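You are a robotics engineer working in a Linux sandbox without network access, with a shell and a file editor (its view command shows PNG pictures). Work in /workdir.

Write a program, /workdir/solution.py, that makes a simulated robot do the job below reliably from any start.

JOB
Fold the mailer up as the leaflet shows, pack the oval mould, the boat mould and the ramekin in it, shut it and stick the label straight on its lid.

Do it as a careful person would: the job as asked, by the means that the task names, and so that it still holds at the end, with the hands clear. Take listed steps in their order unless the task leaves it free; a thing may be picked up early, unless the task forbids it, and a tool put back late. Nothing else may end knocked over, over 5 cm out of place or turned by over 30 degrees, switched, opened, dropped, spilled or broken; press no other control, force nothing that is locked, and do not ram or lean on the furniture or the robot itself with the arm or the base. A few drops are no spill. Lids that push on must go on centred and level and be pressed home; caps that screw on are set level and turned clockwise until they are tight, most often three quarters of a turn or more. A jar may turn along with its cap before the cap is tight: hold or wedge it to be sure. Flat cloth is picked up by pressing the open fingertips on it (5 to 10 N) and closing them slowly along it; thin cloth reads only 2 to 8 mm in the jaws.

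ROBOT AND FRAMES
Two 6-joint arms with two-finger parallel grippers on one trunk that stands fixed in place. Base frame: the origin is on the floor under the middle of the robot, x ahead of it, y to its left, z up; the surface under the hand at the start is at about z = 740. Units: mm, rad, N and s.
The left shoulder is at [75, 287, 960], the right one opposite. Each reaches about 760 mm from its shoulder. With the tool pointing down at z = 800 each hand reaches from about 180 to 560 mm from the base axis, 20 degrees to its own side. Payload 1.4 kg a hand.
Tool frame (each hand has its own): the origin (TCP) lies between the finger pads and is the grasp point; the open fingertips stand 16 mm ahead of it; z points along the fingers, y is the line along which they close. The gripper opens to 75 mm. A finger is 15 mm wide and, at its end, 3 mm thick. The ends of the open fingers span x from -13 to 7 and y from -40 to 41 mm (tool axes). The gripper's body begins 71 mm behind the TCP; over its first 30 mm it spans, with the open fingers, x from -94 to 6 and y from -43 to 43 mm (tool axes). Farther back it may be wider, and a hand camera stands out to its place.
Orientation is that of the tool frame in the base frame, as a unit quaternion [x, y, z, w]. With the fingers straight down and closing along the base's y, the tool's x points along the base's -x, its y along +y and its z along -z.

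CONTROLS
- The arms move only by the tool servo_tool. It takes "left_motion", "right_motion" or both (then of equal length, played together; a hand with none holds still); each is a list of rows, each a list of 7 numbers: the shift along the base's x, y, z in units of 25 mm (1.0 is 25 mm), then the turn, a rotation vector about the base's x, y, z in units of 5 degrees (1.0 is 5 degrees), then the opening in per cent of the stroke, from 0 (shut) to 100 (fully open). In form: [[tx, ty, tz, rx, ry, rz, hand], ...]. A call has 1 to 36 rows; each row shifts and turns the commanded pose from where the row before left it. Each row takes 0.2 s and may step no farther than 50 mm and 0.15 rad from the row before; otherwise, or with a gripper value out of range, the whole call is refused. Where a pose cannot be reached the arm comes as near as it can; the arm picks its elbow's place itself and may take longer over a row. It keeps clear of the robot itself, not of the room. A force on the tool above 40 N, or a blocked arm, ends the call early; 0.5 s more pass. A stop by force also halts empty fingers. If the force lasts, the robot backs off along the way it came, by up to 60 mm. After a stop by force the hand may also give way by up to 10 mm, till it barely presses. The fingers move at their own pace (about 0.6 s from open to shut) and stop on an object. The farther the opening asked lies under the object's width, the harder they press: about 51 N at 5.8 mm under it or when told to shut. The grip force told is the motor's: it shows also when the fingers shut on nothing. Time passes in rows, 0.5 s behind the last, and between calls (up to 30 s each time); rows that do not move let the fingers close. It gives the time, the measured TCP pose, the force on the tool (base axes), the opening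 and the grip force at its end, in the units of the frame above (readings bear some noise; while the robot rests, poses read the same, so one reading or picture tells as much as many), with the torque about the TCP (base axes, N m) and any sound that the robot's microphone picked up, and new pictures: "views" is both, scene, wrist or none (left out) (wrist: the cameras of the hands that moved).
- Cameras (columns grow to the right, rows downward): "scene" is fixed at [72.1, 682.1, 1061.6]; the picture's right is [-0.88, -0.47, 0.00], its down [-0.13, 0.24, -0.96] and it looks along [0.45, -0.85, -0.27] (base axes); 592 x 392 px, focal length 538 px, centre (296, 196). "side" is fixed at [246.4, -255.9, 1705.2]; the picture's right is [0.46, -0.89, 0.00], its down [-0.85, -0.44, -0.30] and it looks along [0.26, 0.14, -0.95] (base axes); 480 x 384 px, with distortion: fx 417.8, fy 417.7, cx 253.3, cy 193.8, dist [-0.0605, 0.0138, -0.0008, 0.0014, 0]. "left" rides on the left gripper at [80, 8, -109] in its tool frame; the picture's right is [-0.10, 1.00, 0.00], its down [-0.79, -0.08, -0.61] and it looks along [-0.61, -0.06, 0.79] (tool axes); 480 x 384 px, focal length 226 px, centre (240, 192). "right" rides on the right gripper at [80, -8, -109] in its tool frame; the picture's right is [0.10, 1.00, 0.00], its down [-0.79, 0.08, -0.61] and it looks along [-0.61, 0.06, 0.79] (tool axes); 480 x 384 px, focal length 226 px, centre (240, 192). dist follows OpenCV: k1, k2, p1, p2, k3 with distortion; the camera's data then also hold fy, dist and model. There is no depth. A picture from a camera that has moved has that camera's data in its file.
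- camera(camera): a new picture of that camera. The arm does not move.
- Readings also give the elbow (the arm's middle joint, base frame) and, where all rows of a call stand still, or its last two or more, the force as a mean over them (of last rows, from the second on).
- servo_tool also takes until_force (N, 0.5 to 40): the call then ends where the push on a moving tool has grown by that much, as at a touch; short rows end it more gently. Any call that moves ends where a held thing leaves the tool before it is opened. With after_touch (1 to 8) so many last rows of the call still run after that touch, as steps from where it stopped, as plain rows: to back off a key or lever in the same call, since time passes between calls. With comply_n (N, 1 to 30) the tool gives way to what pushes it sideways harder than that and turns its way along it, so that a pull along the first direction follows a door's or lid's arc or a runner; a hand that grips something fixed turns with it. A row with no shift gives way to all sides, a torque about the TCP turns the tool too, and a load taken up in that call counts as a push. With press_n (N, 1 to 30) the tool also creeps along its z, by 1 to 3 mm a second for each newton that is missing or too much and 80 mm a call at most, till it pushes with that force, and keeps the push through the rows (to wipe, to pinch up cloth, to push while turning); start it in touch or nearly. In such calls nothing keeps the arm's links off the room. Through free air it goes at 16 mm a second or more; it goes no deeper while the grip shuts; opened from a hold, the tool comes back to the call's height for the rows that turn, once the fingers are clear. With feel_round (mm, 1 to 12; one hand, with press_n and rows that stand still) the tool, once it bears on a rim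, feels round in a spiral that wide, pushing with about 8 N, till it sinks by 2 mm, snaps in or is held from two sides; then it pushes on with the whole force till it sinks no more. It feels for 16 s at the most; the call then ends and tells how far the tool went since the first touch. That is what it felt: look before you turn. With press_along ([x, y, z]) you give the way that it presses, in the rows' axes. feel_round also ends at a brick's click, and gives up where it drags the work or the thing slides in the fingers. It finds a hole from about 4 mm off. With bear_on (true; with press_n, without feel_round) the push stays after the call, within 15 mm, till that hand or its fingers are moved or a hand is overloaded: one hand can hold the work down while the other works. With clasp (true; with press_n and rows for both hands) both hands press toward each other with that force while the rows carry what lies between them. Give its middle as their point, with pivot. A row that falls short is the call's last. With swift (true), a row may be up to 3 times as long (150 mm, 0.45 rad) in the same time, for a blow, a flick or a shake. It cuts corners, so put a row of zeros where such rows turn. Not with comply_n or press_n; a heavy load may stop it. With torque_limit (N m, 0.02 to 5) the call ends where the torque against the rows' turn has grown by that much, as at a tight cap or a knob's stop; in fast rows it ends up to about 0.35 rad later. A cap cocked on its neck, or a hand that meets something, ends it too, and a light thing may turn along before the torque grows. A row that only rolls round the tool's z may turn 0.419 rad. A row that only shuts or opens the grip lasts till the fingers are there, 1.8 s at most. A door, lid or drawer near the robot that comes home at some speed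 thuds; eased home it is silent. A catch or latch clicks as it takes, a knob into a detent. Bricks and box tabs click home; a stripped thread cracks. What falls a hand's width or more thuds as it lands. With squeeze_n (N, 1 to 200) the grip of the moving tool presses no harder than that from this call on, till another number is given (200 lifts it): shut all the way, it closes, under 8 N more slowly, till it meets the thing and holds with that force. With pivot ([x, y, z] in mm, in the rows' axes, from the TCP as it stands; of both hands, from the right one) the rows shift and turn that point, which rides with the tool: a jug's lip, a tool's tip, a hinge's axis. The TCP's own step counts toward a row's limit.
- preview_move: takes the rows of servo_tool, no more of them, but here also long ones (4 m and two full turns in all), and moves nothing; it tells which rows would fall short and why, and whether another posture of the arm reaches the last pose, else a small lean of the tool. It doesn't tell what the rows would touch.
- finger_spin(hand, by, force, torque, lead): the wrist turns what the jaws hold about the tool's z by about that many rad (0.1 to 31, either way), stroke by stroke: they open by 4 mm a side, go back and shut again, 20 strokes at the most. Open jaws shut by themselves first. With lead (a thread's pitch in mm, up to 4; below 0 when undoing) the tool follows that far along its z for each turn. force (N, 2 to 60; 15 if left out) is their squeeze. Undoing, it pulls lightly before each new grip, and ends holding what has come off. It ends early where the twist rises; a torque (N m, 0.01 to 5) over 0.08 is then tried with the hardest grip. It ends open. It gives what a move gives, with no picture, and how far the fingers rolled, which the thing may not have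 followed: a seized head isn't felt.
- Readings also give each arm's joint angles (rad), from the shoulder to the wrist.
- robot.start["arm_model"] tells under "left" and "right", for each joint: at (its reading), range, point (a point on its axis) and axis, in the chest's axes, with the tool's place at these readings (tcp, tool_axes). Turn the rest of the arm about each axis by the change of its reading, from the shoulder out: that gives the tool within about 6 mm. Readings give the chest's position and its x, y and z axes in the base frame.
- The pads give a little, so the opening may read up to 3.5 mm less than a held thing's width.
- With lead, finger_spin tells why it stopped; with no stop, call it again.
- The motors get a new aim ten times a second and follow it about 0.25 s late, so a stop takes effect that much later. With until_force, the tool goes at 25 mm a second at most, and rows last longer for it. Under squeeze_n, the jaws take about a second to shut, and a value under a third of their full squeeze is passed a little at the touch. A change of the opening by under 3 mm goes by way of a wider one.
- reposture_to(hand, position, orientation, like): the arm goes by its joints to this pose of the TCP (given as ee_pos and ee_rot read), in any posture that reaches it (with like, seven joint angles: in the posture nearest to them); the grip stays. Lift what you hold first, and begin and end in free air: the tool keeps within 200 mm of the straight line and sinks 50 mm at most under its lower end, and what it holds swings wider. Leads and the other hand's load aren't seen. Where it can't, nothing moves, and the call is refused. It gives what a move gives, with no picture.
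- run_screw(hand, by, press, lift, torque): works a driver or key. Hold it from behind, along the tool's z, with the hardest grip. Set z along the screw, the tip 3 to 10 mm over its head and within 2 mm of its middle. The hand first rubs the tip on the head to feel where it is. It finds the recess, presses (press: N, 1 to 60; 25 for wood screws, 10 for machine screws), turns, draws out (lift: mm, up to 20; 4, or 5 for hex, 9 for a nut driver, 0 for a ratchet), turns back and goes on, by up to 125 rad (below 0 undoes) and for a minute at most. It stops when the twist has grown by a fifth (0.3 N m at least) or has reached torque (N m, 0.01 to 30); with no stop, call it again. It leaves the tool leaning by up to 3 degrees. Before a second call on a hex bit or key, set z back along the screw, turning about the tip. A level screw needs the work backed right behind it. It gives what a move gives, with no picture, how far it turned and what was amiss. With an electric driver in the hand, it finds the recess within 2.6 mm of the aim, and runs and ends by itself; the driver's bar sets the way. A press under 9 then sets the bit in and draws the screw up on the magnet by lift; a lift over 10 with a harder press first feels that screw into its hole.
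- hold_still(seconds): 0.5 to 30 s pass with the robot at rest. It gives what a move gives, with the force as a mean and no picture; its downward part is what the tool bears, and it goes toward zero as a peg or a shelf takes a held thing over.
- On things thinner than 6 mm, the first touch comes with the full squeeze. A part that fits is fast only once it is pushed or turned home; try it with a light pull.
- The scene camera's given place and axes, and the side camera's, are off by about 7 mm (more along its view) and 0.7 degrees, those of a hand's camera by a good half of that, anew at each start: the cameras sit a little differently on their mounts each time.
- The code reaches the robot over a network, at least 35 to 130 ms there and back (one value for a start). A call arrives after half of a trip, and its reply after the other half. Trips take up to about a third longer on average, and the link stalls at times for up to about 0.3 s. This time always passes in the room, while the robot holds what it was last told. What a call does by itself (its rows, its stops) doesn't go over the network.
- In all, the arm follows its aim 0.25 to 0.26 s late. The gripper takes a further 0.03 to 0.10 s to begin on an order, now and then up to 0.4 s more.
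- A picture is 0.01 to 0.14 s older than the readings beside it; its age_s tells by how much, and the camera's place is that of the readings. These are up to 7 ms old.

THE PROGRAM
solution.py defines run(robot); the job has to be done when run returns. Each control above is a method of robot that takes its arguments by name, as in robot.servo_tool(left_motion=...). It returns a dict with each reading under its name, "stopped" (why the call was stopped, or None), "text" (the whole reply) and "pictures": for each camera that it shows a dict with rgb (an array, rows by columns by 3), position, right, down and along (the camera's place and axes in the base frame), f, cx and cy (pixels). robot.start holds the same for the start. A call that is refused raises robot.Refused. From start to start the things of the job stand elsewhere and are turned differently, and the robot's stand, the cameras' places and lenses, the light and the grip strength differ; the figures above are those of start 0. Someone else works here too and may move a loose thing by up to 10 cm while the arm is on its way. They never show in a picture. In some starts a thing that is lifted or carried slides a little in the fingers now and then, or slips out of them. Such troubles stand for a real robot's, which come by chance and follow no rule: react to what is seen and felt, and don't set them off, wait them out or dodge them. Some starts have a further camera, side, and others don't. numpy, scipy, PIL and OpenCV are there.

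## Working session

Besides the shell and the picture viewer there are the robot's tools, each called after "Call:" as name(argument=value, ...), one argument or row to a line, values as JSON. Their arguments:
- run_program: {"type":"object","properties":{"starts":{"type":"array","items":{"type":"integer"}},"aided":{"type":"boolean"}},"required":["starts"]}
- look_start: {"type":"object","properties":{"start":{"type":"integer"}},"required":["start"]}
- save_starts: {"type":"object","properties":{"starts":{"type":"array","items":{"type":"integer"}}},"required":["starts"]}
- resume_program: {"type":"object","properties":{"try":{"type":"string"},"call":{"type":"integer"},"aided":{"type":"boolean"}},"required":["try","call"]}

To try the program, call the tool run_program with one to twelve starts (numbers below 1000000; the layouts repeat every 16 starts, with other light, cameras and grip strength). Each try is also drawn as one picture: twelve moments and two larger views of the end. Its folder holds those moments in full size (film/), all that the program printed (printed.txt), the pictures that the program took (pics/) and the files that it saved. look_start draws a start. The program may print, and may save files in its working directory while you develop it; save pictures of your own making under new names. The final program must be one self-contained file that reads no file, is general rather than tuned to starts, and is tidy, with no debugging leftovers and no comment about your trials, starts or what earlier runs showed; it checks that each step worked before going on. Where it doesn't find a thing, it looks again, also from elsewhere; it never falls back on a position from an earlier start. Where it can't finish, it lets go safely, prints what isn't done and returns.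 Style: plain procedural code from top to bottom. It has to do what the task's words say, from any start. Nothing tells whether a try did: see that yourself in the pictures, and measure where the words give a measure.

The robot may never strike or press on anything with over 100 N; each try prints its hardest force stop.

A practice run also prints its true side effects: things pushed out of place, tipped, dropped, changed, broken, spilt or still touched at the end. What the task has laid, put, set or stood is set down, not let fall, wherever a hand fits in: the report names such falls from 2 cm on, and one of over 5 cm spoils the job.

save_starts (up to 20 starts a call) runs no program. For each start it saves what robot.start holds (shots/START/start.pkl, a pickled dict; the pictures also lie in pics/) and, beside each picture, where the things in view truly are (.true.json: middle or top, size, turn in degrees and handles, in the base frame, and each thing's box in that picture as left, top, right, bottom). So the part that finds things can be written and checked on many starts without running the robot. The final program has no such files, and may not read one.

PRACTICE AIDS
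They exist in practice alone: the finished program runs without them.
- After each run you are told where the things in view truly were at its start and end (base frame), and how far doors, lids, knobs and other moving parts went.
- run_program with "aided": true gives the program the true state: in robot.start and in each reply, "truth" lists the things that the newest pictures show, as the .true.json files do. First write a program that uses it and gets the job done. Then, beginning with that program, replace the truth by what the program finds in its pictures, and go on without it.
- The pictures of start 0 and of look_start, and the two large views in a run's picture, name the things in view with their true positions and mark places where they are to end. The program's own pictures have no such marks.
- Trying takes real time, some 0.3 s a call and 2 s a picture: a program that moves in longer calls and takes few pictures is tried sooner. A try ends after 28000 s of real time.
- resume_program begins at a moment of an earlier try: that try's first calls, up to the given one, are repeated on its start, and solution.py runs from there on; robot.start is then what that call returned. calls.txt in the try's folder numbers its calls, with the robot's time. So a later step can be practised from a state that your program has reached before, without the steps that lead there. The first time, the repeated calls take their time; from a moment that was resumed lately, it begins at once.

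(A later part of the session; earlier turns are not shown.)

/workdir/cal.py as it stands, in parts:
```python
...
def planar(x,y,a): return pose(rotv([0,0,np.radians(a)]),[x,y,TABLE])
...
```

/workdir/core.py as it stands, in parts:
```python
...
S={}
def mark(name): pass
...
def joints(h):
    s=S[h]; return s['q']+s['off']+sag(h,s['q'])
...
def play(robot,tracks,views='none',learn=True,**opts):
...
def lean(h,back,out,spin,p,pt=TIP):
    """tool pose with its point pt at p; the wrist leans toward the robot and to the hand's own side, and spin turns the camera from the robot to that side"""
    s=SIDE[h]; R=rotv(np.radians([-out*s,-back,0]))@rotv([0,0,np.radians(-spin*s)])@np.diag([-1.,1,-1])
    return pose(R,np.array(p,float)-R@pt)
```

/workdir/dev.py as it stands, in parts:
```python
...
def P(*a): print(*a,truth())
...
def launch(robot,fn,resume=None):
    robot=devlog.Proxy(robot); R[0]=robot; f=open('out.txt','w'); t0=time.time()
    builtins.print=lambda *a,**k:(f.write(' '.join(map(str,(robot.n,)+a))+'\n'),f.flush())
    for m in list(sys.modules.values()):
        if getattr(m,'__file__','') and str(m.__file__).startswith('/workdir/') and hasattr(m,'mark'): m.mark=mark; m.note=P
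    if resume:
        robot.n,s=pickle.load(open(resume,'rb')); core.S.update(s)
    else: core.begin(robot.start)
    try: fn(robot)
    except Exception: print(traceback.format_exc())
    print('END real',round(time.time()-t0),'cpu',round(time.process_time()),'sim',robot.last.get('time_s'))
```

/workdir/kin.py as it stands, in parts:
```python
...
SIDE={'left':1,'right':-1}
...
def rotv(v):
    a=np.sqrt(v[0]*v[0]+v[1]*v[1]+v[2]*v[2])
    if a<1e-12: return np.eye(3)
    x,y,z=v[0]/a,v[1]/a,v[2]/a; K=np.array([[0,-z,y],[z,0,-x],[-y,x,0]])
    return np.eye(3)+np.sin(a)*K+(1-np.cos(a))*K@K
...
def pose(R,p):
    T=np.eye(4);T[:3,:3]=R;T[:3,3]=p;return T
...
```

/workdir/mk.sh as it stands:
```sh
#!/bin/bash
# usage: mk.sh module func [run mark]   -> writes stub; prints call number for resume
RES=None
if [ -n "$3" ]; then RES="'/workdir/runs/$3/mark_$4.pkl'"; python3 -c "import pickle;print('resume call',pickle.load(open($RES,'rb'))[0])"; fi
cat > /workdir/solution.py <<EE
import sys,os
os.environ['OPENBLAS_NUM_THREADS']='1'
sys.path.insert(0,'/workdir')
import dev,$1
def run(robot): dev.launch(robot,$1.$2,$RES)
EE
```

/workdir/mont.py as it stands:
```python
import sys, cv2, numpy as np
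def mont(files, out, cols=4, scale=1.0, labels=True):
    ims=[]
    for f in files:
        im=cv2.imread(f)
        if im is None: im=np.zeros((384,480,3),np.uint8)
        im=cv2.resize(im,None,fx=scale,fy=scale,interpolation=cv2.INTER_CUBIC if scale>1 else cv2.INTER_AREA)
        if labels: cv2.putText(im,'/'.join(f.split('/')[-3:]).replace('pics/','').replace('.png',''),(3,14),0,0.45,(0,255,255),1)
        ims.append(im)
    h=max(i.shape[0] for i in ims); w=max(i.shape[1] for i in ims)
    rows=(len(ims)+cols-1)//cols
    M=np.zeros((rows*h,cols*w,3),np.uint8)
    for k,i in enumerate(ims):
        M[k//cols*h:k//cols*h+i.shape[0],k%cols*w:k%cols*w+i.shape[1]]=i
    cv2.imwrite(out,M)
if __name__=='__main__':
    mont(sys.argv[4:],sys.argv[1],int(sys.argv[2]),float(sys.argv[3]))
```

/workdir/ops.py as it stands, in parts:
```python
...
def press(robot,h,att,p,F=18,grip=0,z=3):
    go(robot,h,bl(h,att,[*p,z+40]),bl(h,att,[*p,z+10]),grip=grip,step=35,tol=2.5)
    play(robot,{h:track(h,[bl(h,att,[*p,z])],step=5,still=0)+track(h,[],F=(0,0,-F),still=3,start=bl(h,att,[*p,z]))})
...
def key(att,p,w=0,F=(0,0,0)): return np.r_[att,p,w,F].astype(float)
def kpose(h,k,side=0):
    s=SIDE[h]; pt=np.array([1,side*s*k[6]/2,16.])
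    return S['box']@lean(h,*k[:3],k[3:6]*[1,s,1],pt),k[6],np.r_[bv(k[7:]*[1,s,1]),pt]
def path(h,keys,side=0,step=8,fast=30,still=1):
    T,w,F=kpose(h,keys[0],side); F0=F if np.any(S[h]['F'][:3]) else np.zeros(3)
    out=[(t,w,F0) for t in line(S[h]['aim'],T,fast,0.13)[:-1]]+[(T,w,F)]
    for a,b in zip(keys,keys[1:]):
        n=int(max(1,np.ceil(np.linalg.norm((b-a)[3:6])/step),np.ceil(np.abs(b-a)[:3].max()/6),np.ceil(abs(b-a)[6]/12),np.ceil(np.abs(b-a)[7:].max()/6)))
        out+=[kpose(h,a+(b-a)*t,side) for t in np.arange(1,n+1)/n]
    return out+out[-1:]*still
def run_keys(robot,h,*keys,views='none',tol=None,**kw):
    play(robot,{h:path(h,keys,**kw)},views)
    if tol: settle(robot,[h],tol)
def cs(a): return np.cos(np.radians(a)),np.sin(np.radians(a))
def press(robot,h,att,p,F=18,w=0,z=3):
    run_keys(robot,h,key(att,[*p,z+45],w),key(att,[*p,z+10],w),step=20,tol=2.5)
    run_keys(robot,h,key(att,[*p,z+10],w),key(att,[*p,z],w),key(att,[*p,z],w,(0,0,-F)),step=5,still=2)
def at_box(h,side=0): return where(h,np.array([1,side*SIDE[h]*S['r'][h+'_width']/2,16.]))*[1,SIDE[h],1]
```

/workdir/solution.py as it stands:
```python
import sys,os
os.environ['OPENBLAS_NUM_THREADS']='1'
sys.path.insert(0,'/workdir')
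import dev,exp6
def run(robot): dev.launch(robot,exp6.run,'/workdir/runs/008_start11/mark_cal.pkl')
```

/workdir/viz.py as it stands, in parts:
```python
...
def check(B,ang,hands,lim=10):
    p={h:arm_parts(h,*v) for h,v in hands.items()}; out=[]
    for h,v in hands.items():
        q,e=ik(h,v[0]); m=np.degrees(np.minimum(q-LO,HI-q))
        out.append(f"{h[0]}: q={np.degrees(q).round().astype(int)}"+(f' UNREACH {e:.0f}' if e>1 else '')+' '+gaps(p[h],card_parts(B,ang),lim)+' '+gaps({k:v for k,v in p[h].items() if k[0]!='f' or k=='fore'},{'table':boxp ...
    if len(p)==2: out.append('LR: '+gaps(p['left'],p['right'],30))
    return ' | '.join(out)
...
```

View /tmp/m.png

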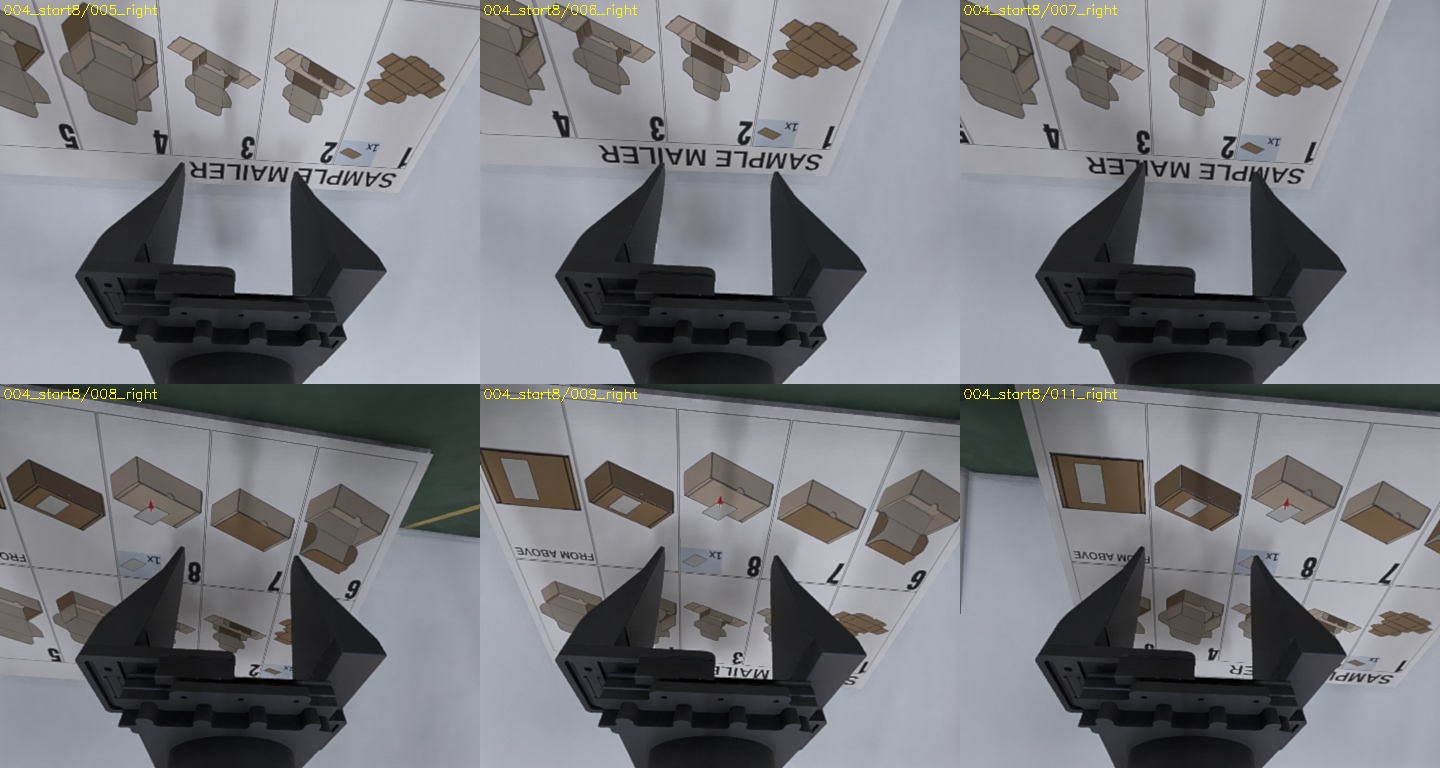

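```bash
cd /workdir && cat >> ops.py <<'EOF'
L,R='left','right'
def true_box():
    a=[a for a in dev.R[0].last.get('truth',[]) if a['name']=='mailer'][0]
    return planar(a['centre'][0],a['centre'][1],a['yaw']+90)
def angles():
    m={'front wall':'front','back wall':'back','lid':'lid','tuck flap':'flap'}
    for s,t in(('left','L'),('right','R')):
        m.update({f'{s} outer wall':'outer'+t,f'{s} wall top':'top'+t,f'{s} inner wall':'inner'+t,f'{s} front ear':'fear'+t,f'{s} back ear':'bear'+t,f'{s} lid wing':'wing'+t})
    return {m[a['name'][7:]]:a['now'] for a in dev.R[0].last.get('truth',[]) if 'now' in a and a['name'][7:] in m}
def sync():
    if 'G' not in S: S['G']=S['box']@inv(true_box())
    S['box']=S['G']@true_box()
def both(robot,views='none',**ks): return play(robot,ks,views)
EOF
cat > /tmp/c1.py <<'EOF'
import sys; sys.path.insert(0,'/workdir')
from ops import *
from viz import *
for bx,by in((427,-25),(280,-25),(430,60),(280,-100)):
  S['box']=B=planar(bx,by,0); print(bx,by)
  for hold in (((8,35,0),(20,55,3)),((0,40,0),(20,55,3)),((0,35,60),(20,55,3))):
    Th=kpose(R,key(*hold))[0]
    for th,att,w in((0,(20,20,90),75),(90,(20,30,90),40),(130,(25,30,90),30),(178,(30,30,80),0)):
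        c,s=cs(th); r=40 if th<150 else 30
        p=[-51.5-r*c-1.5*s,30,1.5+r*s-1.5*c] if th else [-104,30,-14]
        T,w,_=kpose(L,key(att,p,w),-1)
        print(' ',hold[0],th,check(B,{'front':th,'back':14},{L:(T,w),R:(Th,0)},lim=4).replace('upper/stand','us'))
    if bx!=427: break
EOF
python3 /tmp/c1.py
```

```text
427 -25
  (8, 35, 0) 0 l: q=[ 49  35 121  -4  92 -41] f-/front=-1 us=15 | r: q=[16 47 99 14 59 21] f-/base=-2 f+/base=-1 us=9 | LR: 
  (8, 35, 0) 90 l: q=[ 42  27 121  -4  82 -45] f-/front=-0  | r: q=[16 47 99 14 59 21] f-/base=-2 f+/base=-1 us=9 | LR: 
  (8, 35, 0) 130 l: q=[ 42  30 122 -11  85 -47] f-/front=-2  | r: q=[16 47 99 14 59 21] f-/base=-2 f+/base=-1 us=9 | LR: 
  (8, 35, 0) 178 l: q=[ 43  36 126 -25  89 -36] f-/front=-4 f-/base=-3 f+/front=-2 f+/base=-1 us=15 | r: q=[16 47 99 14 59 21] f-/base=-2 f+/base=-1 us=9 | LR: 
  (0, 40, 0) 0 l: q=[ 49  35 121  -4  92 -41] f-/front=-1 us=15 | r: q=[13 54 89 26 51 17] f-/base=-2 f+/base=-0 us=6 | LR: 
  (0, 40, 0) 90 l: q=[ 42  27 121  -4  82 -45] f-/front=-0  | r: q=[13 54 89 26 51 17] f-/base=-2 f+/base=-0 us=6 | LR: 
  (0, 40, 0) 130 l: q=[ 42  30 122 -11  85 -47] f-/front=-2  | r: q=[13 54 89 26 51 17] f-/base=-2 f+/base=-0 us=6 | LR: 
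  (0, 40, 0) 178 l: q=[ 43  36 126 -25  89 -36] f-/front=-4 f-/base=-3 f+/front=-2 f+/base=-1 us=15 | r: q=[13 54 89 26 51 17] f-/base=-2 f+/base=-0 us=6 | LR: 
  (0, 35, 60) 0 l: q=[ 49  35 121  -4  92 -41] f-/front=-1 us=15 | r: q=[ 20  48  93  26  57 -36] f-/base=-3 f+/base=-2 us=9 | LR: 
  (0, 35, 60) 90 l: q=[ 42  27 121  -4  82 -45] f-/front=-0  | r: q=[ 20  48  93  26  57 -36] f-/base=-3 f+/base=-2 us=9 | LR: 
  (0, 35, 60) 130 l: q=[ 42  30 122 -11  85 -47] f-/front=-2  | r: q=[ 20  48  93  26  57 -36] f-/base=-3 f+/base=-2 us=9 | LR: 
  (0, 35, 60) 178 l: q=[ 43  36 126 -25  89 -36] f-/front=-4 f-/base=-3 f+/front=-2 f+/base=-1 us=15 | r: q=[ 20  48  93  26  57 -36] f-/base=-3 f+/base=-2 us=9 | LR: 
280 -25
  (8, 35, 0) 0 l: q=[ 72  25 139 -10 103 -21] f-/front=-1 j5/stand=-20 wrist/stand=-20 body/stand=-7 l4/stand=-6 | r: q=[ 24  29 140 -11  62  30] f-/base=-2 f+/base=-1  | LR: 
  (8, 35, 0) 90 l: q=[ 63  12 144 -12  94 -28] f-/front=-0 j5/stand=5 wrist/stand=16 | r: q=[ 24  29 140 -11  62  30] f-/base=-2 f+/base=-1  | LR: 
  (8, 35, 0) 130 l: q=[ 62  16 145 -20  98 -30] f-/front=-2 j5/stand=2 wrist/stand=17 | r: q=[ 24  29 140 -11  62  30] f-/base=-2 f+/base=-1  | LR: 
  (8, 35, 0) 178 l: q=[ 65  26 148 -35 104 -20] f-/front=-4 f-/base=-3 f+/front=-2 f+/base=-1 wrist/stand=3 j5/stand=3 l4/stand=4 j4/stand=8 | r: q=[ 24  29 140 -11  62  30] f-/base=-2 f+/base=-1  | LR: 
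430 60
  (8, 35, 0) 0 l: q=[ 39  27 136 -11  87 -51] f-/front=-1  | r: q=[26 52 90 13 63 32] f-/base=-2 f+/base=-1 us=7 | LR: 
  (8, 35, 0) 90 l: q=[ 30  19 133  -6  75 -55] f-/front=-0  | r: q=[26 52 90 13 63 32] f-/base=-2 f+/base=-1 us=7 | LR: 
  (8, 35, 0) 130 l: q=[ 30  23 134 -14  77 -56] f-/front=-2  | r: q=[26 52 90 13 63 32] f-/base=-2 f+/base=-1 us=7 | LR: 
  (8, 35, 0) 178 l: q=[ 31  30 139 -31  81 -45] f-/front=-4 f-/base=-3 f+/front=-2 f+/base=-1  | r: q=[26 52 90 13 63 32] f-/base=-2 f+/base=-1 us=7 | LR: 
280 -100
  (8, 35, 0) 0 l: q=[ 76  35 120   0 104 -17] f-/front=-1 wrist/stand=-20 j5/stand=-19 body/stand=-7 l4/stand=-6 us=14 | r: q=[  8  26 142  -3  57  13] f-/base=-2 f+/base=-1  | LR: 
  (8, 35, 0) 90 l: q=[ 69  24 127  -6  97 -23] f-/front=-0 j5/stand=14 wrist/stand=14 | r: q=[  8  26 142  -3  57  13] f-/base=-2 f+/base=-1  | LR: 
  (8, 35, 0) 130 l: q=[ 68  27 128 -12 101 -26] f-/front=-2 wrist/stand=16 j5/stand=20 | r: q=[  8  26 142  -3  57  13] f-/base=-2 f+/base=-1  | LR: 
  (8, 35, 0) 178 l: q=[ 71  34 130 -23 107 -15] f-/front=-4 f-/base=-3 f+/front=-2 f+/base=-1 wrist/stand=3 j5/stand=5 l4/stand=5 j4/stand=9 us=15 | r: q=[  8  26 142  -3  57  13] f-/base=-2 f+/base=-1  | LR: 
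```

```bash
cd /workdir && cat > steps.py <<'EOF'
from ops import *
def under(c,r,t,lean,d=16):
    """tip of a pad that leans by lean and carries the edge of a panel of length r, hinged at c and raised by t"""
    if t<90-lean: return np.array([c-r*cs(t)[0],1.5+r*cs(t)[1]])+d*np.array([cs(lean)[1],-cs(lean)[0]])
    return np.array([c-(r-d)*cs(t)[0],1.5+(r-d)*cs(t)[1]])
def prefold_back(robot):
    a=(18,20,90)
    both(robot,left=path(L,[key(a,[-125,25,80],75)],-1),right=path(R,[key((5,35,90),[85,40,70])]))
    press(robot,R,(5,35,90),[85,40],18)
    run_keys(robot,L,key(a,[-125,25,30],75),key(a,[-122,25,-15],75),side=-1,step=15,tol=2); P('low',at_box(L,-1))
    def arc(t,N=1.5):
        x,z=under(51.5,160,t,18); c,s=cs(t); return key(a,[x,25,z],max(40,75-t),(N*c,0,N*s))
    run_keys(robot,L,key(a,[-122,25,-15],75),*[arc(t) for t in np.linspace(0,30,7)],side=-1,step=6); P('arc',at_box(L,-1))
    run_keys(robot,L,*[arc(t) for t in np.linspace(30,66,7)],side=-1,step=10); P('arc',at_box(L,-1))
    run_keys(robot,L,*[arc(t,0) for t in np.linspace(66,25,6)],key(a,[-125,25,20],75),side=-1,step=20); P('down',at_box(L,-1))
def fold_front(robot):
    run_keys(robot,R,key((5,35,90),[85,40,30]),key((8,35,0),[25,55,60]),step=20); sync()
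    a=(18,20,90)
    run_keys(robot,L,key(a,[-125,25,-15],75),side=-1)
    press(robot,R,(8,35,0),[22,55],18); P('hold',at_box(R)); sync()
    def arc(t):
        x,z=under(-51.5,57,t,18,np.interp(t,[90,170],[17,25])); c,s=cs(t); N=np.interp(t,[0,20,180],[1,2,10])
        return key((np.interp(t,[60,180],[18,30]),np.interp(t,[0,90],[20,30]),np.interp(t,[130,180],[90,80])),[x-1.5*s,28,z-1.5*c],np.interp(t,[0,90,130,165],[75,40,30,0]),(N*s,0,N*c))
    for t0,t1 in((0,45),(45,90),(90,135),(135,178)):
        run_keys(robot,L,*[arc(t) for t in np.linspace(t0,t1,6)],side=-1,step=6); P('arc',t1,at_box(L,-1),at_box(R))
def run(robot):
    sync(); prefold_back(robot); mark('pre'); fold_front(robot); robot.camera(camera='scene'); robot.camera(camera='right'); mark('front')
EOF
./mk.sh steps run 008_start11 cal
```

```text
resume call 19
```

Call:
resume_program(
  try="008_start11",
  call=19,
  aided=true,
)

```text
start 11: the program ran to its end; ended at 73 s after 20 calls; force stops 0; side effects: sb box is still touched; picture: runs/017_start11/film.png
truly, at the start (base frame, mm): mailer middle [427.0, -25.0, 741.0], turned -90.0 degrees; oval mould middle [450.0, -374.0, 749.0], turned -26.0 degrees; mailer inside top [431.0, -25.0, 743.0], turned -90.0 degrees; boat mould middle [470.0, 304.0, 748.0], turned 167.0 degrees; ramekin middle [577.0, 300.0, 751.0], turned 129.0 degrees; label middle [524.0, -355.0, 815.0], turned -90.0 degrees; mailer right front ear middle [348.0, -132.0, 741.0], turned to -0.0 degrees (shut 90.0, open 0.0); mailer left front ear middle [348.0, 83.0, 741.0], turned to -0.0 degrees (shut 90.0, open 0.0); mailer right wall top middle [427.0, -174.0, 741.0], turned to -0.0 degrees (shut 90.0, open 0.0); mailer right outer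 wall middle [427.0, -142.0, 741.0], turned to -0.0 degrees (shut 90.0, open 0.0); mailer right inner wall middle [427.0, -206.0, 741.0], turned to -0.0 degrees (shut 90.0, open 0.0); mailer left wall top middle [427.0, 125.0, 741.0], turned to -0.0 degrees (shut 90.0, open 0.0); mailer left outer wall middle [427.0, 93.0, 741.0], turned to -0.0 degrees (shut 90.0, open 0.0); mailer left inner wall middle [427.0, 157.0, 741.0], turned to -0.0 degrees (shut 90.0, open 0.0); mailer front wall middle [347.0, -24.0, 741.0], turned to -0.0 degrees (shut 90.0, open 0.0); mailer right back ear middle [506.0, -132.0, 741.0], turned to 0.0 degrees (shut 90.0, open 0.0)
truly, at the end (base frame, mm): mailer middle [428.0, -23.0, 741.0], turned -93.0 degrees; oval mould middle [450.0, -374.0, 749.0], turned -26.0 degrees; mailer inside top [432.0, -24.0, 743.0], turned -93.0 degrees; boat mould middle [470.0, 304.0, 748.0], turned 167.0 degrees; ramekin middle [577.0, 300.0, 751.0], turned 129.0 degrees; label middle [524.0, -355.0, 815.0], turned -90.0 degrees; mailer right outer wall middle [422.0, -141.0, 742.0], turned to 0.7 degrees (shut 90.0, open 0.0); mailer left outer wall middle [434.0, 94.0, 742.0], turned to 0.4 degrees (shut 90.0, open 0.0); mailer right back ear middle [499.0, -135.0, 751.0], turned to 0.3 degrees (shut 90.0, open 0.0); mailer left front ear middle [355.0, 88.0, 742.0], turned to -0.0 degrees (shut 90.0, open 0.0); mailer front wall middle [348.0, -19.0, 742.0], turned to 0.7 degrees (shut 90.0, open 0.0); mailer back wall middle [507.0, -28.0, 752.0], turned to 20.3 degrees (shut 90.0, open 0.0); mailer right wall top middle [420.0, -173.0, 742.0], turned to -0.0 degrees (shut 90.0, open 0.0); mailer left wall top middle [436.0, 126.0, 742.0],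 turned to -0.0 degrees (shut 90.0, open 0.0); mailer right front ear middle [343.0, -126.0, 742.0], turned to 0.0 degrees (shut 90.0, open 0.0); mailer left back ear middle [511.0, 80.0, 751.0], turned to 0.1 degrees (shut 90.0, open 0.0)
truly, parts that move: mailer right front ear turns from 90 (shut) to 0 (open) degrees: -0 at the start, -0 to -0 on the way, 0 at the end; mailer left front ear turns from 90 (shut) to 0 (open) degrees: -0 at the start, -0 to -0 on the way, -0 at the end; mailer right wall top turns from 90 (shut) to 0 (open) degrees: -0 at the start, -0 to -0 on the way, -0 at the end; mailer right outer wall turns from 90 (shut) to 0 (open) degrees: -0 at the start, -0 to 2.2 on the way, 0.7 at the end; mailer right inner wall turns from 90 (shut) to 0 (open) degrees: -0 at the start, -0 to -0 on the way, -0 at the end; mailer left wall top turns from 90 (shut) to 0 (open) degrees: -0 at the start, -0 to -0 on the way, -0 at the end; mailer left outer wall turns from 90 (shut) to 0 (open) degrees: -0 at the start, -0 to 1.6 on the way, 0.4 at the end; mailer left inner wall turns from 90 (shut) to 0 (open) degrees: -0 at the start, -0 to -0 on the way, -0 at the end
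```

```bash
cd /workdir && cat > o.sh <<'EOF'
#!/bin/bash
# print out.txt of the newest run(s)
n=${1:-$(ls /workdir/runs | tail -1 | cut -c1-3)}
for d in /workdir/runs/${n}_*; do echo "== $(basename $d)"; tail -n ${2:-60} $d/out.txt | cut -c1-260; done
EOF
chmod +x o.sh; ./o.sh
```

```text
== 017_start11
25 low [-123.6   24.6  -14.6]  @[427.0, -25.0, 742.0] 0 t0
26 arc [-90.2  25.2  63.4] front=6 back=23 @[433.0, -23.0, 762.0] -1 t24
27 arc [-10.7  25.9 139.8] front=6 back=64 Router=2 @[458.0, -23.0, 788.0] -1 t64
28 down [-123.3   24.8   20.6] back=19 Router=2 Louter=2 @[432.0, -22.0, 758.0] -1 t19
28 MARK pre
33 hold [19.1 56.2 -1.7] back=20 @[425.0, -24.0, 741.0] -2 t0
34 arc 45 [-70.3  21.5  38.1] [24.5 56.  -1.5] back=20 @[428.0, -23.0, 741.0] -3 t0
35 arc 90 [-12.6  22.   67.9] [24.7 55.6 -1.2] back=20 @[428.0, -23.0, 741.0] -3 t0
36 arc 135 [-13.9  44.7  22.6] [24.7 55.4 -1.1] back=20 @[428.0, -23.0, 741.0] -3 t0
37 arc 178 [-19.1  50.1   3.5] [25.6 56.1 -1.1] back=20 @[428.0, -23.0, 741.0] -3 t0
39 MARK front
39 END real 34 cpu 2 sim None
```

```bash
cd /workdir && ls runs/017_start11/film runs/017_start11/pics; tail -22 runs/017_start11/calls.txt | cut -c1-150; grep -o "mailer front wall turns[^;]*" runs/017_start11/printed.txt
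```

```text
runs/017_start11/film:
00_28s.png
01_35s.png
02_35s.png
03_45s.png
04_52s.png
05_58s.png
06_58s.png
07_65s.png
08_71s.png
09_73s.png
10_73s.png
11_73s.png

runs/017_start11/pics:
025_right.json
025_right.png
050_scene.json
050_scene.png
051_right.json
051_right.png
18 28.1 s servo_tool
19 28.3 s camera
20 31.4 s servo_tool
21 32.8 s servo_tool
22 35.0 s servo_tool
23 37.0 s servo_tool
24 37.8 s servo_tool
25 38.6 s servo_tool
26 44.6 s servo_tool
27 48.0 s servo_tool
28 51.8 s servo_tool
29 56.6 s servo_tool
30 57.8 s servo_tool
31 59.2 s servo_tool
32 60.0 s servo_tool
33 62.2 s servo_tool
34 65.3 s servo_tool
35 68.3 s servo_tool
36 70.7 s servo_tool
37 72.8 s servo_tool
38 72.8 s camera
39 72.9 s camera
```

View /workdir/runs/017_start11/film.png

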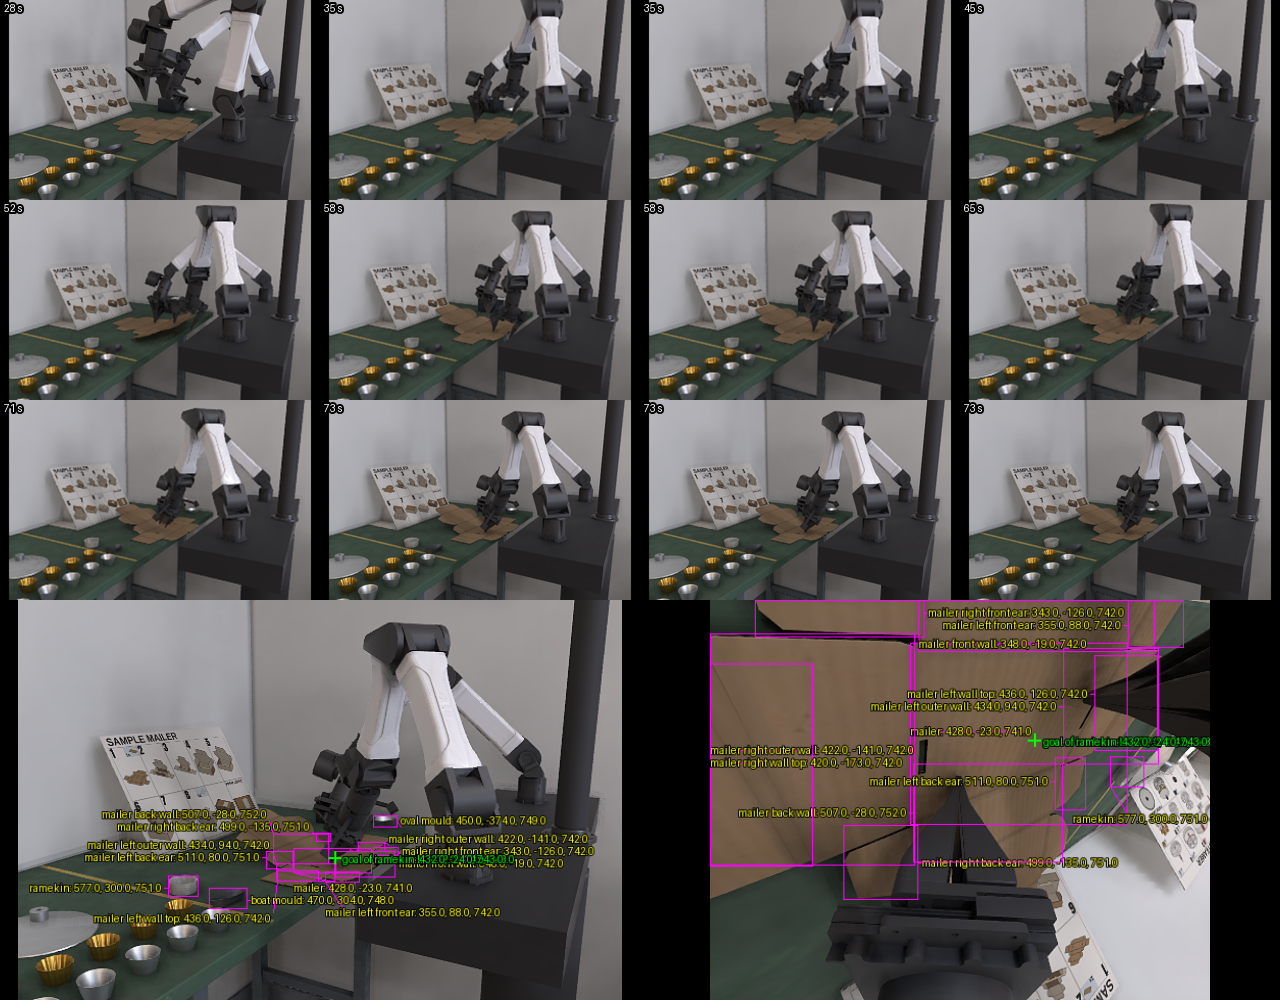

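```bash
cd /workdir && cat > exp7.py <<'EOF'
from steps import *
def run(robot):
    run_keys(robot,R,key((5,35,90),[85,40,30]),key((8,35,0),[25,55,60]),step=20); S['box']=S['box']@planar(0,0,0)@pose(np.eye(3),[0,0,-TABLE])
    a=(18,20,90)
    run_keys(robot,L,key(a,[-125,25,-15],75),side=-1)
    press(robot,R,(8,35,0),[22,55],18); sync(); P('hold',at_box(R),at_box(L,-1)); mark('hold')
    def arc(t):
        x,z=under(-51.5,57,t,18,np.interp(t,[90,170],[17,25])); c,s=cs(t); N=4
        return key((np.interp(t,[60,180],[18,30]),np.interp(t,[0,90],[20,30]),np.interp(t,[130,180],[90,80])),[x-1.5*s,28,z-1.5*c],np.interp(t,[0,90,130,165],[75,40,30,0]),(N*cs(18)[0],0,N*cs(18)[1]))
    for t in (0,5,10,15,20,30,40,55):
        run_keys(robot,L,arc(t),side=-1,fast=5); robot.camera(camera='right'); P('arc',t,arc(t)[3:6],at_box(L,-1),at_box(R))
EOF
./mk.sh exp7 run 017_start11 pre
```

```text
resume call 28
```

Call:
resume_program(
  try="017_start11",
  call=28,
  aided=true,
)

```text
start 11: the program ran to its end; ended at 74 s after 22 calls; force stops 0; side effects: sb box is still touched; picture: runs/018_start11/film.png
truly, at the start (base frame, mm): mailer middle [427.0, -25.0, 741.0], turned -90.0 degrees; oval mould middle [450.0, -374.0, 749.0], turned -26.0 degrees; mailer inside top [431.0, -25.0, 743.0], turned -90.0 degrees; boat mould middle [470.0, 304.0, 748.0], turned 167.0 degrees; ramekin middle [577.0, 300.0, 751.0], turned 129.0 degrees; label middle [524.0, -355.0, 815.0], turned -90.0 degrees; mailer right front ear middle [348.0, -132.0, 741.0], turned to -0.0 degrees (shut 90.0, open 0.0); mailer left front ear middle [348.0, 83.0, 741.0], turned to -0.0 degrees (shut 90.0, open 0.0); mailer right wall top middle [427.0, -174.0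, 741.0], turned to -0.0 degrees (shut 90.0, open 0.0); mailer right outer wall middle [427.0, -142.0, 741.0], turned to -0.0 degrees (shut 90.0, open 0.0); mailer right inner wall middle [427.0, -206.0, 741.0], turned to -0.0 degrees (shut 90.0, open 0.0); mailer left wall top middle [427.0, 125.0, 741.0], turned to -0.0 degrees (shut 90.0, open 0.0); mailer left outer wall middle [427.0, 93.0, 741.0], turned to -0.0 degrees (shut 90.0, open 0.0); mailer left inner wall middle [427.0, 157.0, 741.0], turned to -0.0 degrees (shut 90.0, open 0.0); mailer front wall middle [347.0, -24.0, 741.0], turned to -0.0 degrees (shut 90.0, open 0.0); mailer right back ear middle [506.0, -132.0, 741.0], turned to 0.0 degrees (shut 90.0, open 0.0)
truly, at the end (base frame, mm): mailer middle [438.0, -20.0, 741.0], turned -98.0 degrees; oval mould middle [450.0, -374.0, 749.0], turned -26.0 degrees; mailer inside top [442.0, -21.0, 743.0], turned -98.0 degrees; boat mould middle [470.0, 304.0, 748.0], turned 167.0 degrees; ramekin middle [577.0, 300.0, 751.0], turned 129.0 degrees; label middle [524.0, -355.0, 815.0], turned -90.0 degrees; mailer right outer wall middle [421.0, -136.0, 742.0], turned to 0.3 degrees (shut 90.0, open 0.0); mailer right back ear middle [499.0, -138.0, 752.0], turned to 0.3 degrees (shut 90.0, open 0.0); mailer front wall middle [359.0, -8.0, 742.0], turned to -0.0 degrees (shut 90.0, open 0.0); mailer back wall middle [516.0, -32.0, 752.0], turned to 21.2 degrees (shut 90.0, open 0.0); mailer right wall top middle [416.0, -168.0, 742.0], turned to -0.0 degrees (shut 90.0, open 0.0); mailer right front ear middle [344.0, -115.0, 741.0], turned to 0.0 degrees (shut 90.0, open 0.0); mailer left front ear middle [376.0, 98.0, 742.0], turned to -0.0 degrees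 (shut 90.0, open 0.0); mailer right inner wall middle [411.0, -199.0, 742.0], turned to -0.0 degrees (shut 90.0, open 0.0); mailer left outer wall middle [455.0, 96.0, 742.0], turned to 0.2 degrees (shut 90.0, open 0.0); mailer right lid wing middle [574.0, -140.0, 781.0], turned to 0.5 degrees (shut 90.0, open 0.0)
truly, parts that move: mailer right front ear turns from 90 (shut) to 0 (open) degrees: -0 at the start, -0 to -0 on the way, 0 at the end; mailer left front ear turns from 90 (shut) to 0 (open) degrees: -0 at the start, -0 to -0 on the way, -0 at the end; mailer right wall top turns from 90 (shut) to 0 (open) degrees: -0 at the start, -0 to -0 on the way, -0 at the end; mailer right outer wall turns from 90 (shut) to 0 (open) degrees: -0 at the start, -0 to 2.2 on the way, 0.3 at the end; mailer right inner wall turns from 90 (shut) to 0 (open) degrees: -0 at the start, -0 to -0 on the way, -0 at the end; mailer left wall top turns from 90 (shut) to 0 (open) degrees: -0 at the start, -0 to -0 on the way, -0 at the end; mailer left outer wall turns from 90 (shut) to 0 (open) degrees: -0 at the start, -0 to 1.6 on the way, 0.2 at the end; mailer left inner wall turns from 90 (shut) to 0 (open) degrees: -0 at the start, -0 to -0 on the way, -0 at the end
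```

```bash
cd /workdir && ./o.sh; python3 mont.py /tmp/m.png 4 0.7 $(ls runs/018_start11/pics/*right.png | tail -8)
```

```text
== 018_start11
34 hold [19.6 57.1 -1.4] [-126.5   19.5  -16.1] back=20 @[427.0, -23.0, 741.0] -2 t0
34 MARK hold
36 arc 0 [-103.2   28.   -16.2] [-103.5   23.6  -12.1] [19.3 56.7 -1.1] back=20 @[427.0, -23.0, 741.0] -2 t0
38 arc 5 [-103.2   28.   -11.2] [-103.2   25.3   -9.8] [19.7 56.6 -1.5] front=4 back=20 @[428.0, -23.0, 741.0] -2 t0
40 arc 10 [-102.6   28.    -6.2] [-102.1   27.2   -6.1] [20.1 56.1 -1.3] front=8 back=20 @[429.0, -23.0, 741.0] -3 t0
42 arc 15 [-101.7   28.    -1.4] [-99.8  29.2  -2.8] [20.8 55.6 -0.9] front=8 back=20 @[430.0, -22.0, 741.0] -4 t0
44 arc 20 [-100.3   28.     3.4] [-98.6  31.4   1.4] [20.6 55.7 -1.7] front=8 back=21 @[432.0, -22.0, 741.0] -5 t0
46 arc 30 [-96.4  28.   12.5] [-96.3  34.4   6.3] [21.7 55.  -1.3] front=12 back=21 @[435.0, -21.0, 741.0] -6 t0
48 arc 40 [-90.9  28.   20.8] [-62.   19.8  41.7] [23.2 54.4 -1.1] back=21 @[438.0, -20.0, 741.0] -8 t0
50 arc 55 [-80.2  28.   31.2] [-51.3  24.6  46.3] [23.2 54.4 -1.1] back=21 @[438.0, -20.0, 741.0] -8 t0
50 END real 23 cpu 1 sim None
```

View /tmp/m.png

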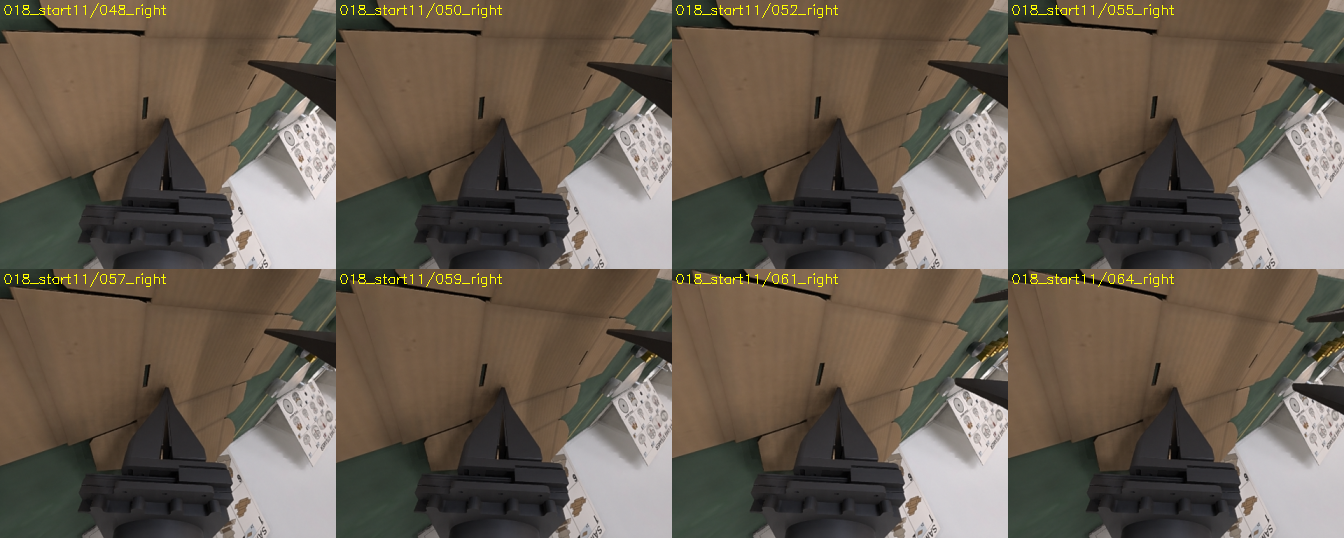

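```bash
cd /workdir && python3 - <<'EOF'
s=open('core.py').read()
s=s.replace("""    s=SIDE[h]; R=rotv(np.radians([-out*s,-back,0]))@rotv([0,0,np.radians(-spin*s)])@np.diag([-1.,1,-1])""",
"""    s=SIDE[h]; k=np.sin(np.radians(spin))**2; turn=lambda *v:rotv(np.radians(v))
    R=turn(0,-back*k,0)@turn(-out*s,0,0)@turn(0,-back*(1-k),0)@turn(0,0,-spin*s)@np.diag([-1.,1,-1])""")
open('core.py','w').write(s)
EOF
cat > steps.py <<'EOF'
from ops import *
def under(c,r,t,lean,d=16):
    """tip of a pad that leans by lean and carries the edge of a panel of length r, hinged at c and raised by t"""
    if t<90-lean: return np.array([c-r*cs(t)[0],1.5+r*cs(t)[1]])+d*np.array([cs(lean)[1],-cs(lean)[0]])
    return np.array([c-(r-d)*cs(t)[0],1.5+(r-d)*cs(t)[1]])
def prefold(robot):
    a=(18,20,90)
    both(robot,left=path(L,[key(a,[-125,28,80],75)],-1),right=path(R,[key((5,35,90),[85,30,70])]))
    press(robot,R,(5,35,90),[85,30],18)
    run_keys(robot,L,key(a,[-125,28,30],75),key(a,[-122,28,-15],75),side=-1,step=15,tol=2); P('low',at_box(L,-1))
    def arc(t,N=1.2):
        x,z=under(51.5,160,t,18,np.interp(t,[20,60],[16,24])); c,s=cs(t); return key(a,[x,28,z],max(30,75-t),(N*c,0,N*s*0.3))
    run_keys(robot,L,key(a,[-122,28,-15],75),*[arc(t) for t in np.linspace(0,30,7)],side=-1,step=6); P('arc',at_box(L,-1))
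    def held(t,w):
        c,s=cs(t); return key(a,[51.5-103*c-33*cs(72)[0]-1.5,28,1.5+103*s+33*cs(72)[1]],w)
    run_keys(robot,L,*[arc(t) for t in np.linspace(30,62,7)],held(66,25),side=-1,step=10); P('arc',at_box(L,-1))
    run_keys(robot,L,held(66,25),held(66,10),held(66,0),side=-1,still=3); P('pinch',at_box(L,-1),S['r']['left_width'])
    run_keys(robot,R,key((5,35,90),[85,30,15]),key((5,40,90),[100,90,70]),key((5,40,90),[60,150,130]),step=20); P('free')
    run_keys(robot,L,*[held(t,0) for t in np.linspace(66,0,8)],side=-1,step=12); P('down',at_box(L,-1))
def fold_front(robot):
    press(robot,R,(8,35,0),[22,50],18); P('hold',at_box(R)); sync()
    def arc(t):
        x,z=under(-51.5,57,t,18,np.interp(t,[90,170],[22,27])); c,s=cs(t); N=np.interp(t,[72,180],[1,3])
        return key((np.interp(t,[72,180],[18,30]),np.interp(t,[72,120],[20,30]),np.interp(t,[130,180],[90,80])),[x-1.5*s,28,z-1.5*c],np.interp(t,[72,80,130,165],[15,30,30,0]),(N*s,0,N*c))
    for t0,t1 in((72,90),(90,110),(110,135),(135,155),(155,178)):
        run_keys(robot,L,*[arc(t) for t in np.linspace(t0,t1,4)],side=-1,step=6); P('arc',t1,arc(t1)[3:6],at_box(L,-1),at_box(R))
def run(robot):
    sync(); prefold(robot); sync(); mark('pre'); fold_front(robot); robot.camera(camera='scene'); robot.camera(camera='right'); mark('front')
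EOF
./mk.sh steps run 008_start11 cal
```

```text
resume call 19
```

Call:
resume_program(
  try="008_start11",
  call=19,
  aided=true,
)

```text
start 11: the program ran to its end; ended at 76 s after 24 calls; force stops 0; side effects: sb box is still touched; sb box front is still touched; picture: runs/019_start11/film.png
truly, at the start (base frame, mm): mailer middle [427.0, -25.0, 741.0], turned -90.0 degrees; oval mould middle [450.0, -374.0, 749.0], turned -26.0 degrees; mailer inside top [431.0, -25.0, 743.0], turned -90.0 degrees; boat mould middle [470.0, 304.0, 748.0], turned 167.0 degrees; ramekin middle [577.0, 300.0, 751.0], turned 129.0 degrees; label middle [524.0, -355.0, 815.0], turned -90.0 degrees; mailer right front ear middle [348.0, -132.0, 741.0], turned to -0.0 degrees (shut 90.0, open 0.0); mailer left front ear middle [348.0, 83.0, 741.0], turned to -0.0 degrees (shut 90.0, open 0.0); mailer right wall top middle [427.0, -174.0, 741.0], turned to -0.0 degrees (shut 90.0, open 0.0); mailer right outer wall middle [427.0, -142.0, 741.0], turned to -0.0 degrees (shut 90.0, open 0.0); mailer right inner wall middle [427.0, -206.0, 741.0], turned to -0.0 degrees (shut 90.0, open 0.0); mailer left wall top middle [427.0, 125.0, 741.0], turned to -0.0 degrees (shut 90.0, open 0.0); mailer left outer wall middle [427.0, 93.0, 741.0], turned to -0.0 degrees (shut 90.0, open 0.0); mailer left inner wall middle [427.0, 157.0, 741.0], turned to -0.0 degrees (shut 90.0, open 0.0); mailer front wall middle [347.0, -24.0, 741.0], turned to -0.0 degrees (shut 90.0, open 0.0); mailer right back ear middle [506.0, -132.0, 741.0], turned to 0.0 degrees (shut 90.0, open 0.0)
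truly, at the end (base frame, mm): mailer middle [448.0, -19.0, 741.0], turned -92.0 degrees; oval mould middle [450.0, -374.0, 749.0], turned -26.0 degrees; mailer inside top [452.0, -20.0, 743.0], turned -92.0 degrees; boat mould middle [470.0, 304.0, 748.0], turned 167.0 degrees; ramekin middle [577.0, 300.0, 751.0], turned 129.0 degrees; label middle [524.0, -355.0, 815.0], turned -90.0 degrees; mailer front wall middle [385.0, -17.0, 768.0], turned to 67.4 degrees (shut 90.0, open 0.0); mailer right outer wall middle [444.0, -137.0, 742.0], turned to 0.4 degrees (shut 90.0, open 0.0); mailer left front ear middle [390.0, 90.0, 767.0], turned to -0.0 degrees (shut 90.0, open 0.0); mailer right back ear middle [520.0, -129.0, 754.0], turned to 0.2 degrees (shut 90.0, open 0.0); mailer back wall middle [525.0, -22.0, 755.0], turned to 27.7 degrees (shut 90.0, open 0.0); mailer right wall top middle [443.0, -169.0, 742.0], turned to -0.0 degrees (shut 90.0, open 0.0); mailer right front ear middle [382.0, -125.0, 767.0], turned to 0.0 degrees (shut 90.0, open 0.0); mailer left outer wall middle [452.0, 98.0, 742.0], turned to 0.5 degrees (shut 90.0, open 0.0); mailer left wall top middle [453.0, 130.0, 742.0], turned to -0.0 degrees (shut 90.0, open 0.0); mailer right inner wall middle [442.0, -201.0, 742.0], turned to -0.0 degrees (shut 90.0, open 0.0)
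truly, parts that move: mailer right front ear turns from 90 (shut) to 0 (open) degrees: -0 at the start, -0 to -0 on the way, 0 at the end; mailer left front ear turns from 90 (shut) to 0 (open) degrees: -0 at the start, -0 to -0 on the way, -0 at the end; mailer right wall top turns from 90 (shut) to 0 (open) degrees: -0 at the start, -0 to -0 on the way, -0 at the end; mailer right outer wall turns from 90 (shut) to 0 (open) degrees: -0 at the start, -0 to 2.4 on the way, 0.4 at the end; mailer right inner wall turns from 90 (shut) to 0 (open) degrees: -0 at the start, -0 to -0 on the way, -0 at the end; mailer left wall top turns from 90 (shut) to 0 (open) degrees: -0 at the start, -0 to -0 on the way, -0 at the end; mailer left outer wall turns from 90 (shut) to 0 (open) degrees: -0 at the start, -0 to 1.1 on the way, 0.5 at the end; mailer left inner wall turns from 90 (shut) to 0 (open) degrees: -0 at the start, -0 to -0 on the way, -0 at the end
```

```bash
cd /workdir && ./o.sh
```

```text
== 019_start11
27 low [-121.2   26.8  -14.1]  @[427.0, -25.0, 742.0] 0 t0
28 arc [-93.7  29.3  57. ] back=21 front=6 @[432.0, -23.0, 760.0] -1 t21
29 arc [-13.3  27.2 123.8] front=5 back=61 Router=2 @[456.0, -23.0, 787.0] -1 t61
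30 pinch [ -3.4  26.9 127.3] 2.6 front=7 back=65 Router=2 @[459.0, -23.0, 788.0] -1 t65
31 free front=7 back=59 @[466.0, -24.0, 792.0] 0 t63
32 down [-56.   25.2  39. ] front=67 @[439.0, -21.0, 744.0] 0 t2
32 MARK pre
36 hold [18.6 50.3 -1.8] front=69 back=29 @[439.0, -21.0, 741.0] 0 t0
37 arc 90 [-53.   28.   36.5] [-62.8  26.   31. ] [18.7 49.9 -1.9] front=71 back=29 @[439.0, -21.0, 741.0] 0 t0
38 arc 110 [-41.4  28.   33.7] [-56.2  30.5  24.4] [19.6 49.2 -1.5] front=71 back=28 @[441.0, -20.0, 741.0] -1 t0
39 arc 135 [-29.8  28.   25.3] [-51.1  34.9  10. ] [20.  49.8 -2.1] front=69 back=28 @[442.0, -20.0, 741.0] -2 t0
40 arc 155 [-24.1  28.   15.9] [-45.   38.4   3. ] [21.4 49.3 -1.8] front=69 back=28 @[445.0, -19.0, 741.0] -4 t0
41 arc 178 [-21.6  28.    4. ] [-41.9  36.6   3.1] [23.7 49.1 -2.2] front=67 back=28 @[448.0, -19.0, 741.0] -2 t0
43 MARK front
43 END real 45 cpu 2 sim None
```

```bash
cd /workdir && cat >> ops.py <<'EOF'
def yielding(h,p,n):
    T,P_,A_=fk(h,joints(h)); return ((np.cross(A_,p-P_)@n)**2/KP).sum()/1000
def push(robot,h,keys,N,side=0,most=14,slack=4,grow=0,log=None,step=6):
    """follow keys whose last three entries give the way of the load, and adapt the push to how far the tip lags"""
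    for a,b in zip(keys,keys[1:]):
        N+=grow
        for _ in range(3):
            k=lambda k:np.r_[k[:7],k[7:]*N]
            play(robot,{h:path(h,[k(a),k(b)],side,step)[1:]}); a=b
            T,_,F=kpose(h,b,side); p=tip(h,F[3:]); lag=(at(T,F[3:])-p)@F[:3]
            if log: P(log,b[3:6],at_box(h,side),'N',round(N,1),'lag',round(lag,1))
            N=np.clip(N+0.9*lag/yielding(h,p,F[:3]),0.1,most)
            if lag<slack or N==most: break
    return N
EOF
python3 - <<'EOF'
s=open('/workdir/steps.py').read()
s=s[:s.index('def fold_front')]+'''def fold_front(robot):
    press(robot,R,(8,35,0),[22,50],25); P('hold',at_box(R)); sync()
    def arc(t):
        x,z=under(-51.5,57,t,18,np.interp(t,[72,140,175],[10,11,22])); c,s=cs(t)
        return key((np.interp(t,[72,180],[18,30]),np.interp(t,[72,120],[20,30]),np.interp(t,[130,180],[90,80])),[x-1.5*s,28,z-1.5*c],np.interp(t,[72,80,120,150],[15,25,25,0]),(s,0,c))
    push(robot,L,[arc(t) for t in (72,72,82,94,106,118,130,142,154,166,176)],3,side=-1,grow=0.3,log='arc')
def run(robot):
    fold_front(robot); robot.camera(camera='scene'); robot.camera(camera='right'); mark('front')
'''
open('/workdir/steps.py','w').write(s)
EOF
./mk.sh steps run 019_start11 pre
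```

```text
resume call 32
```

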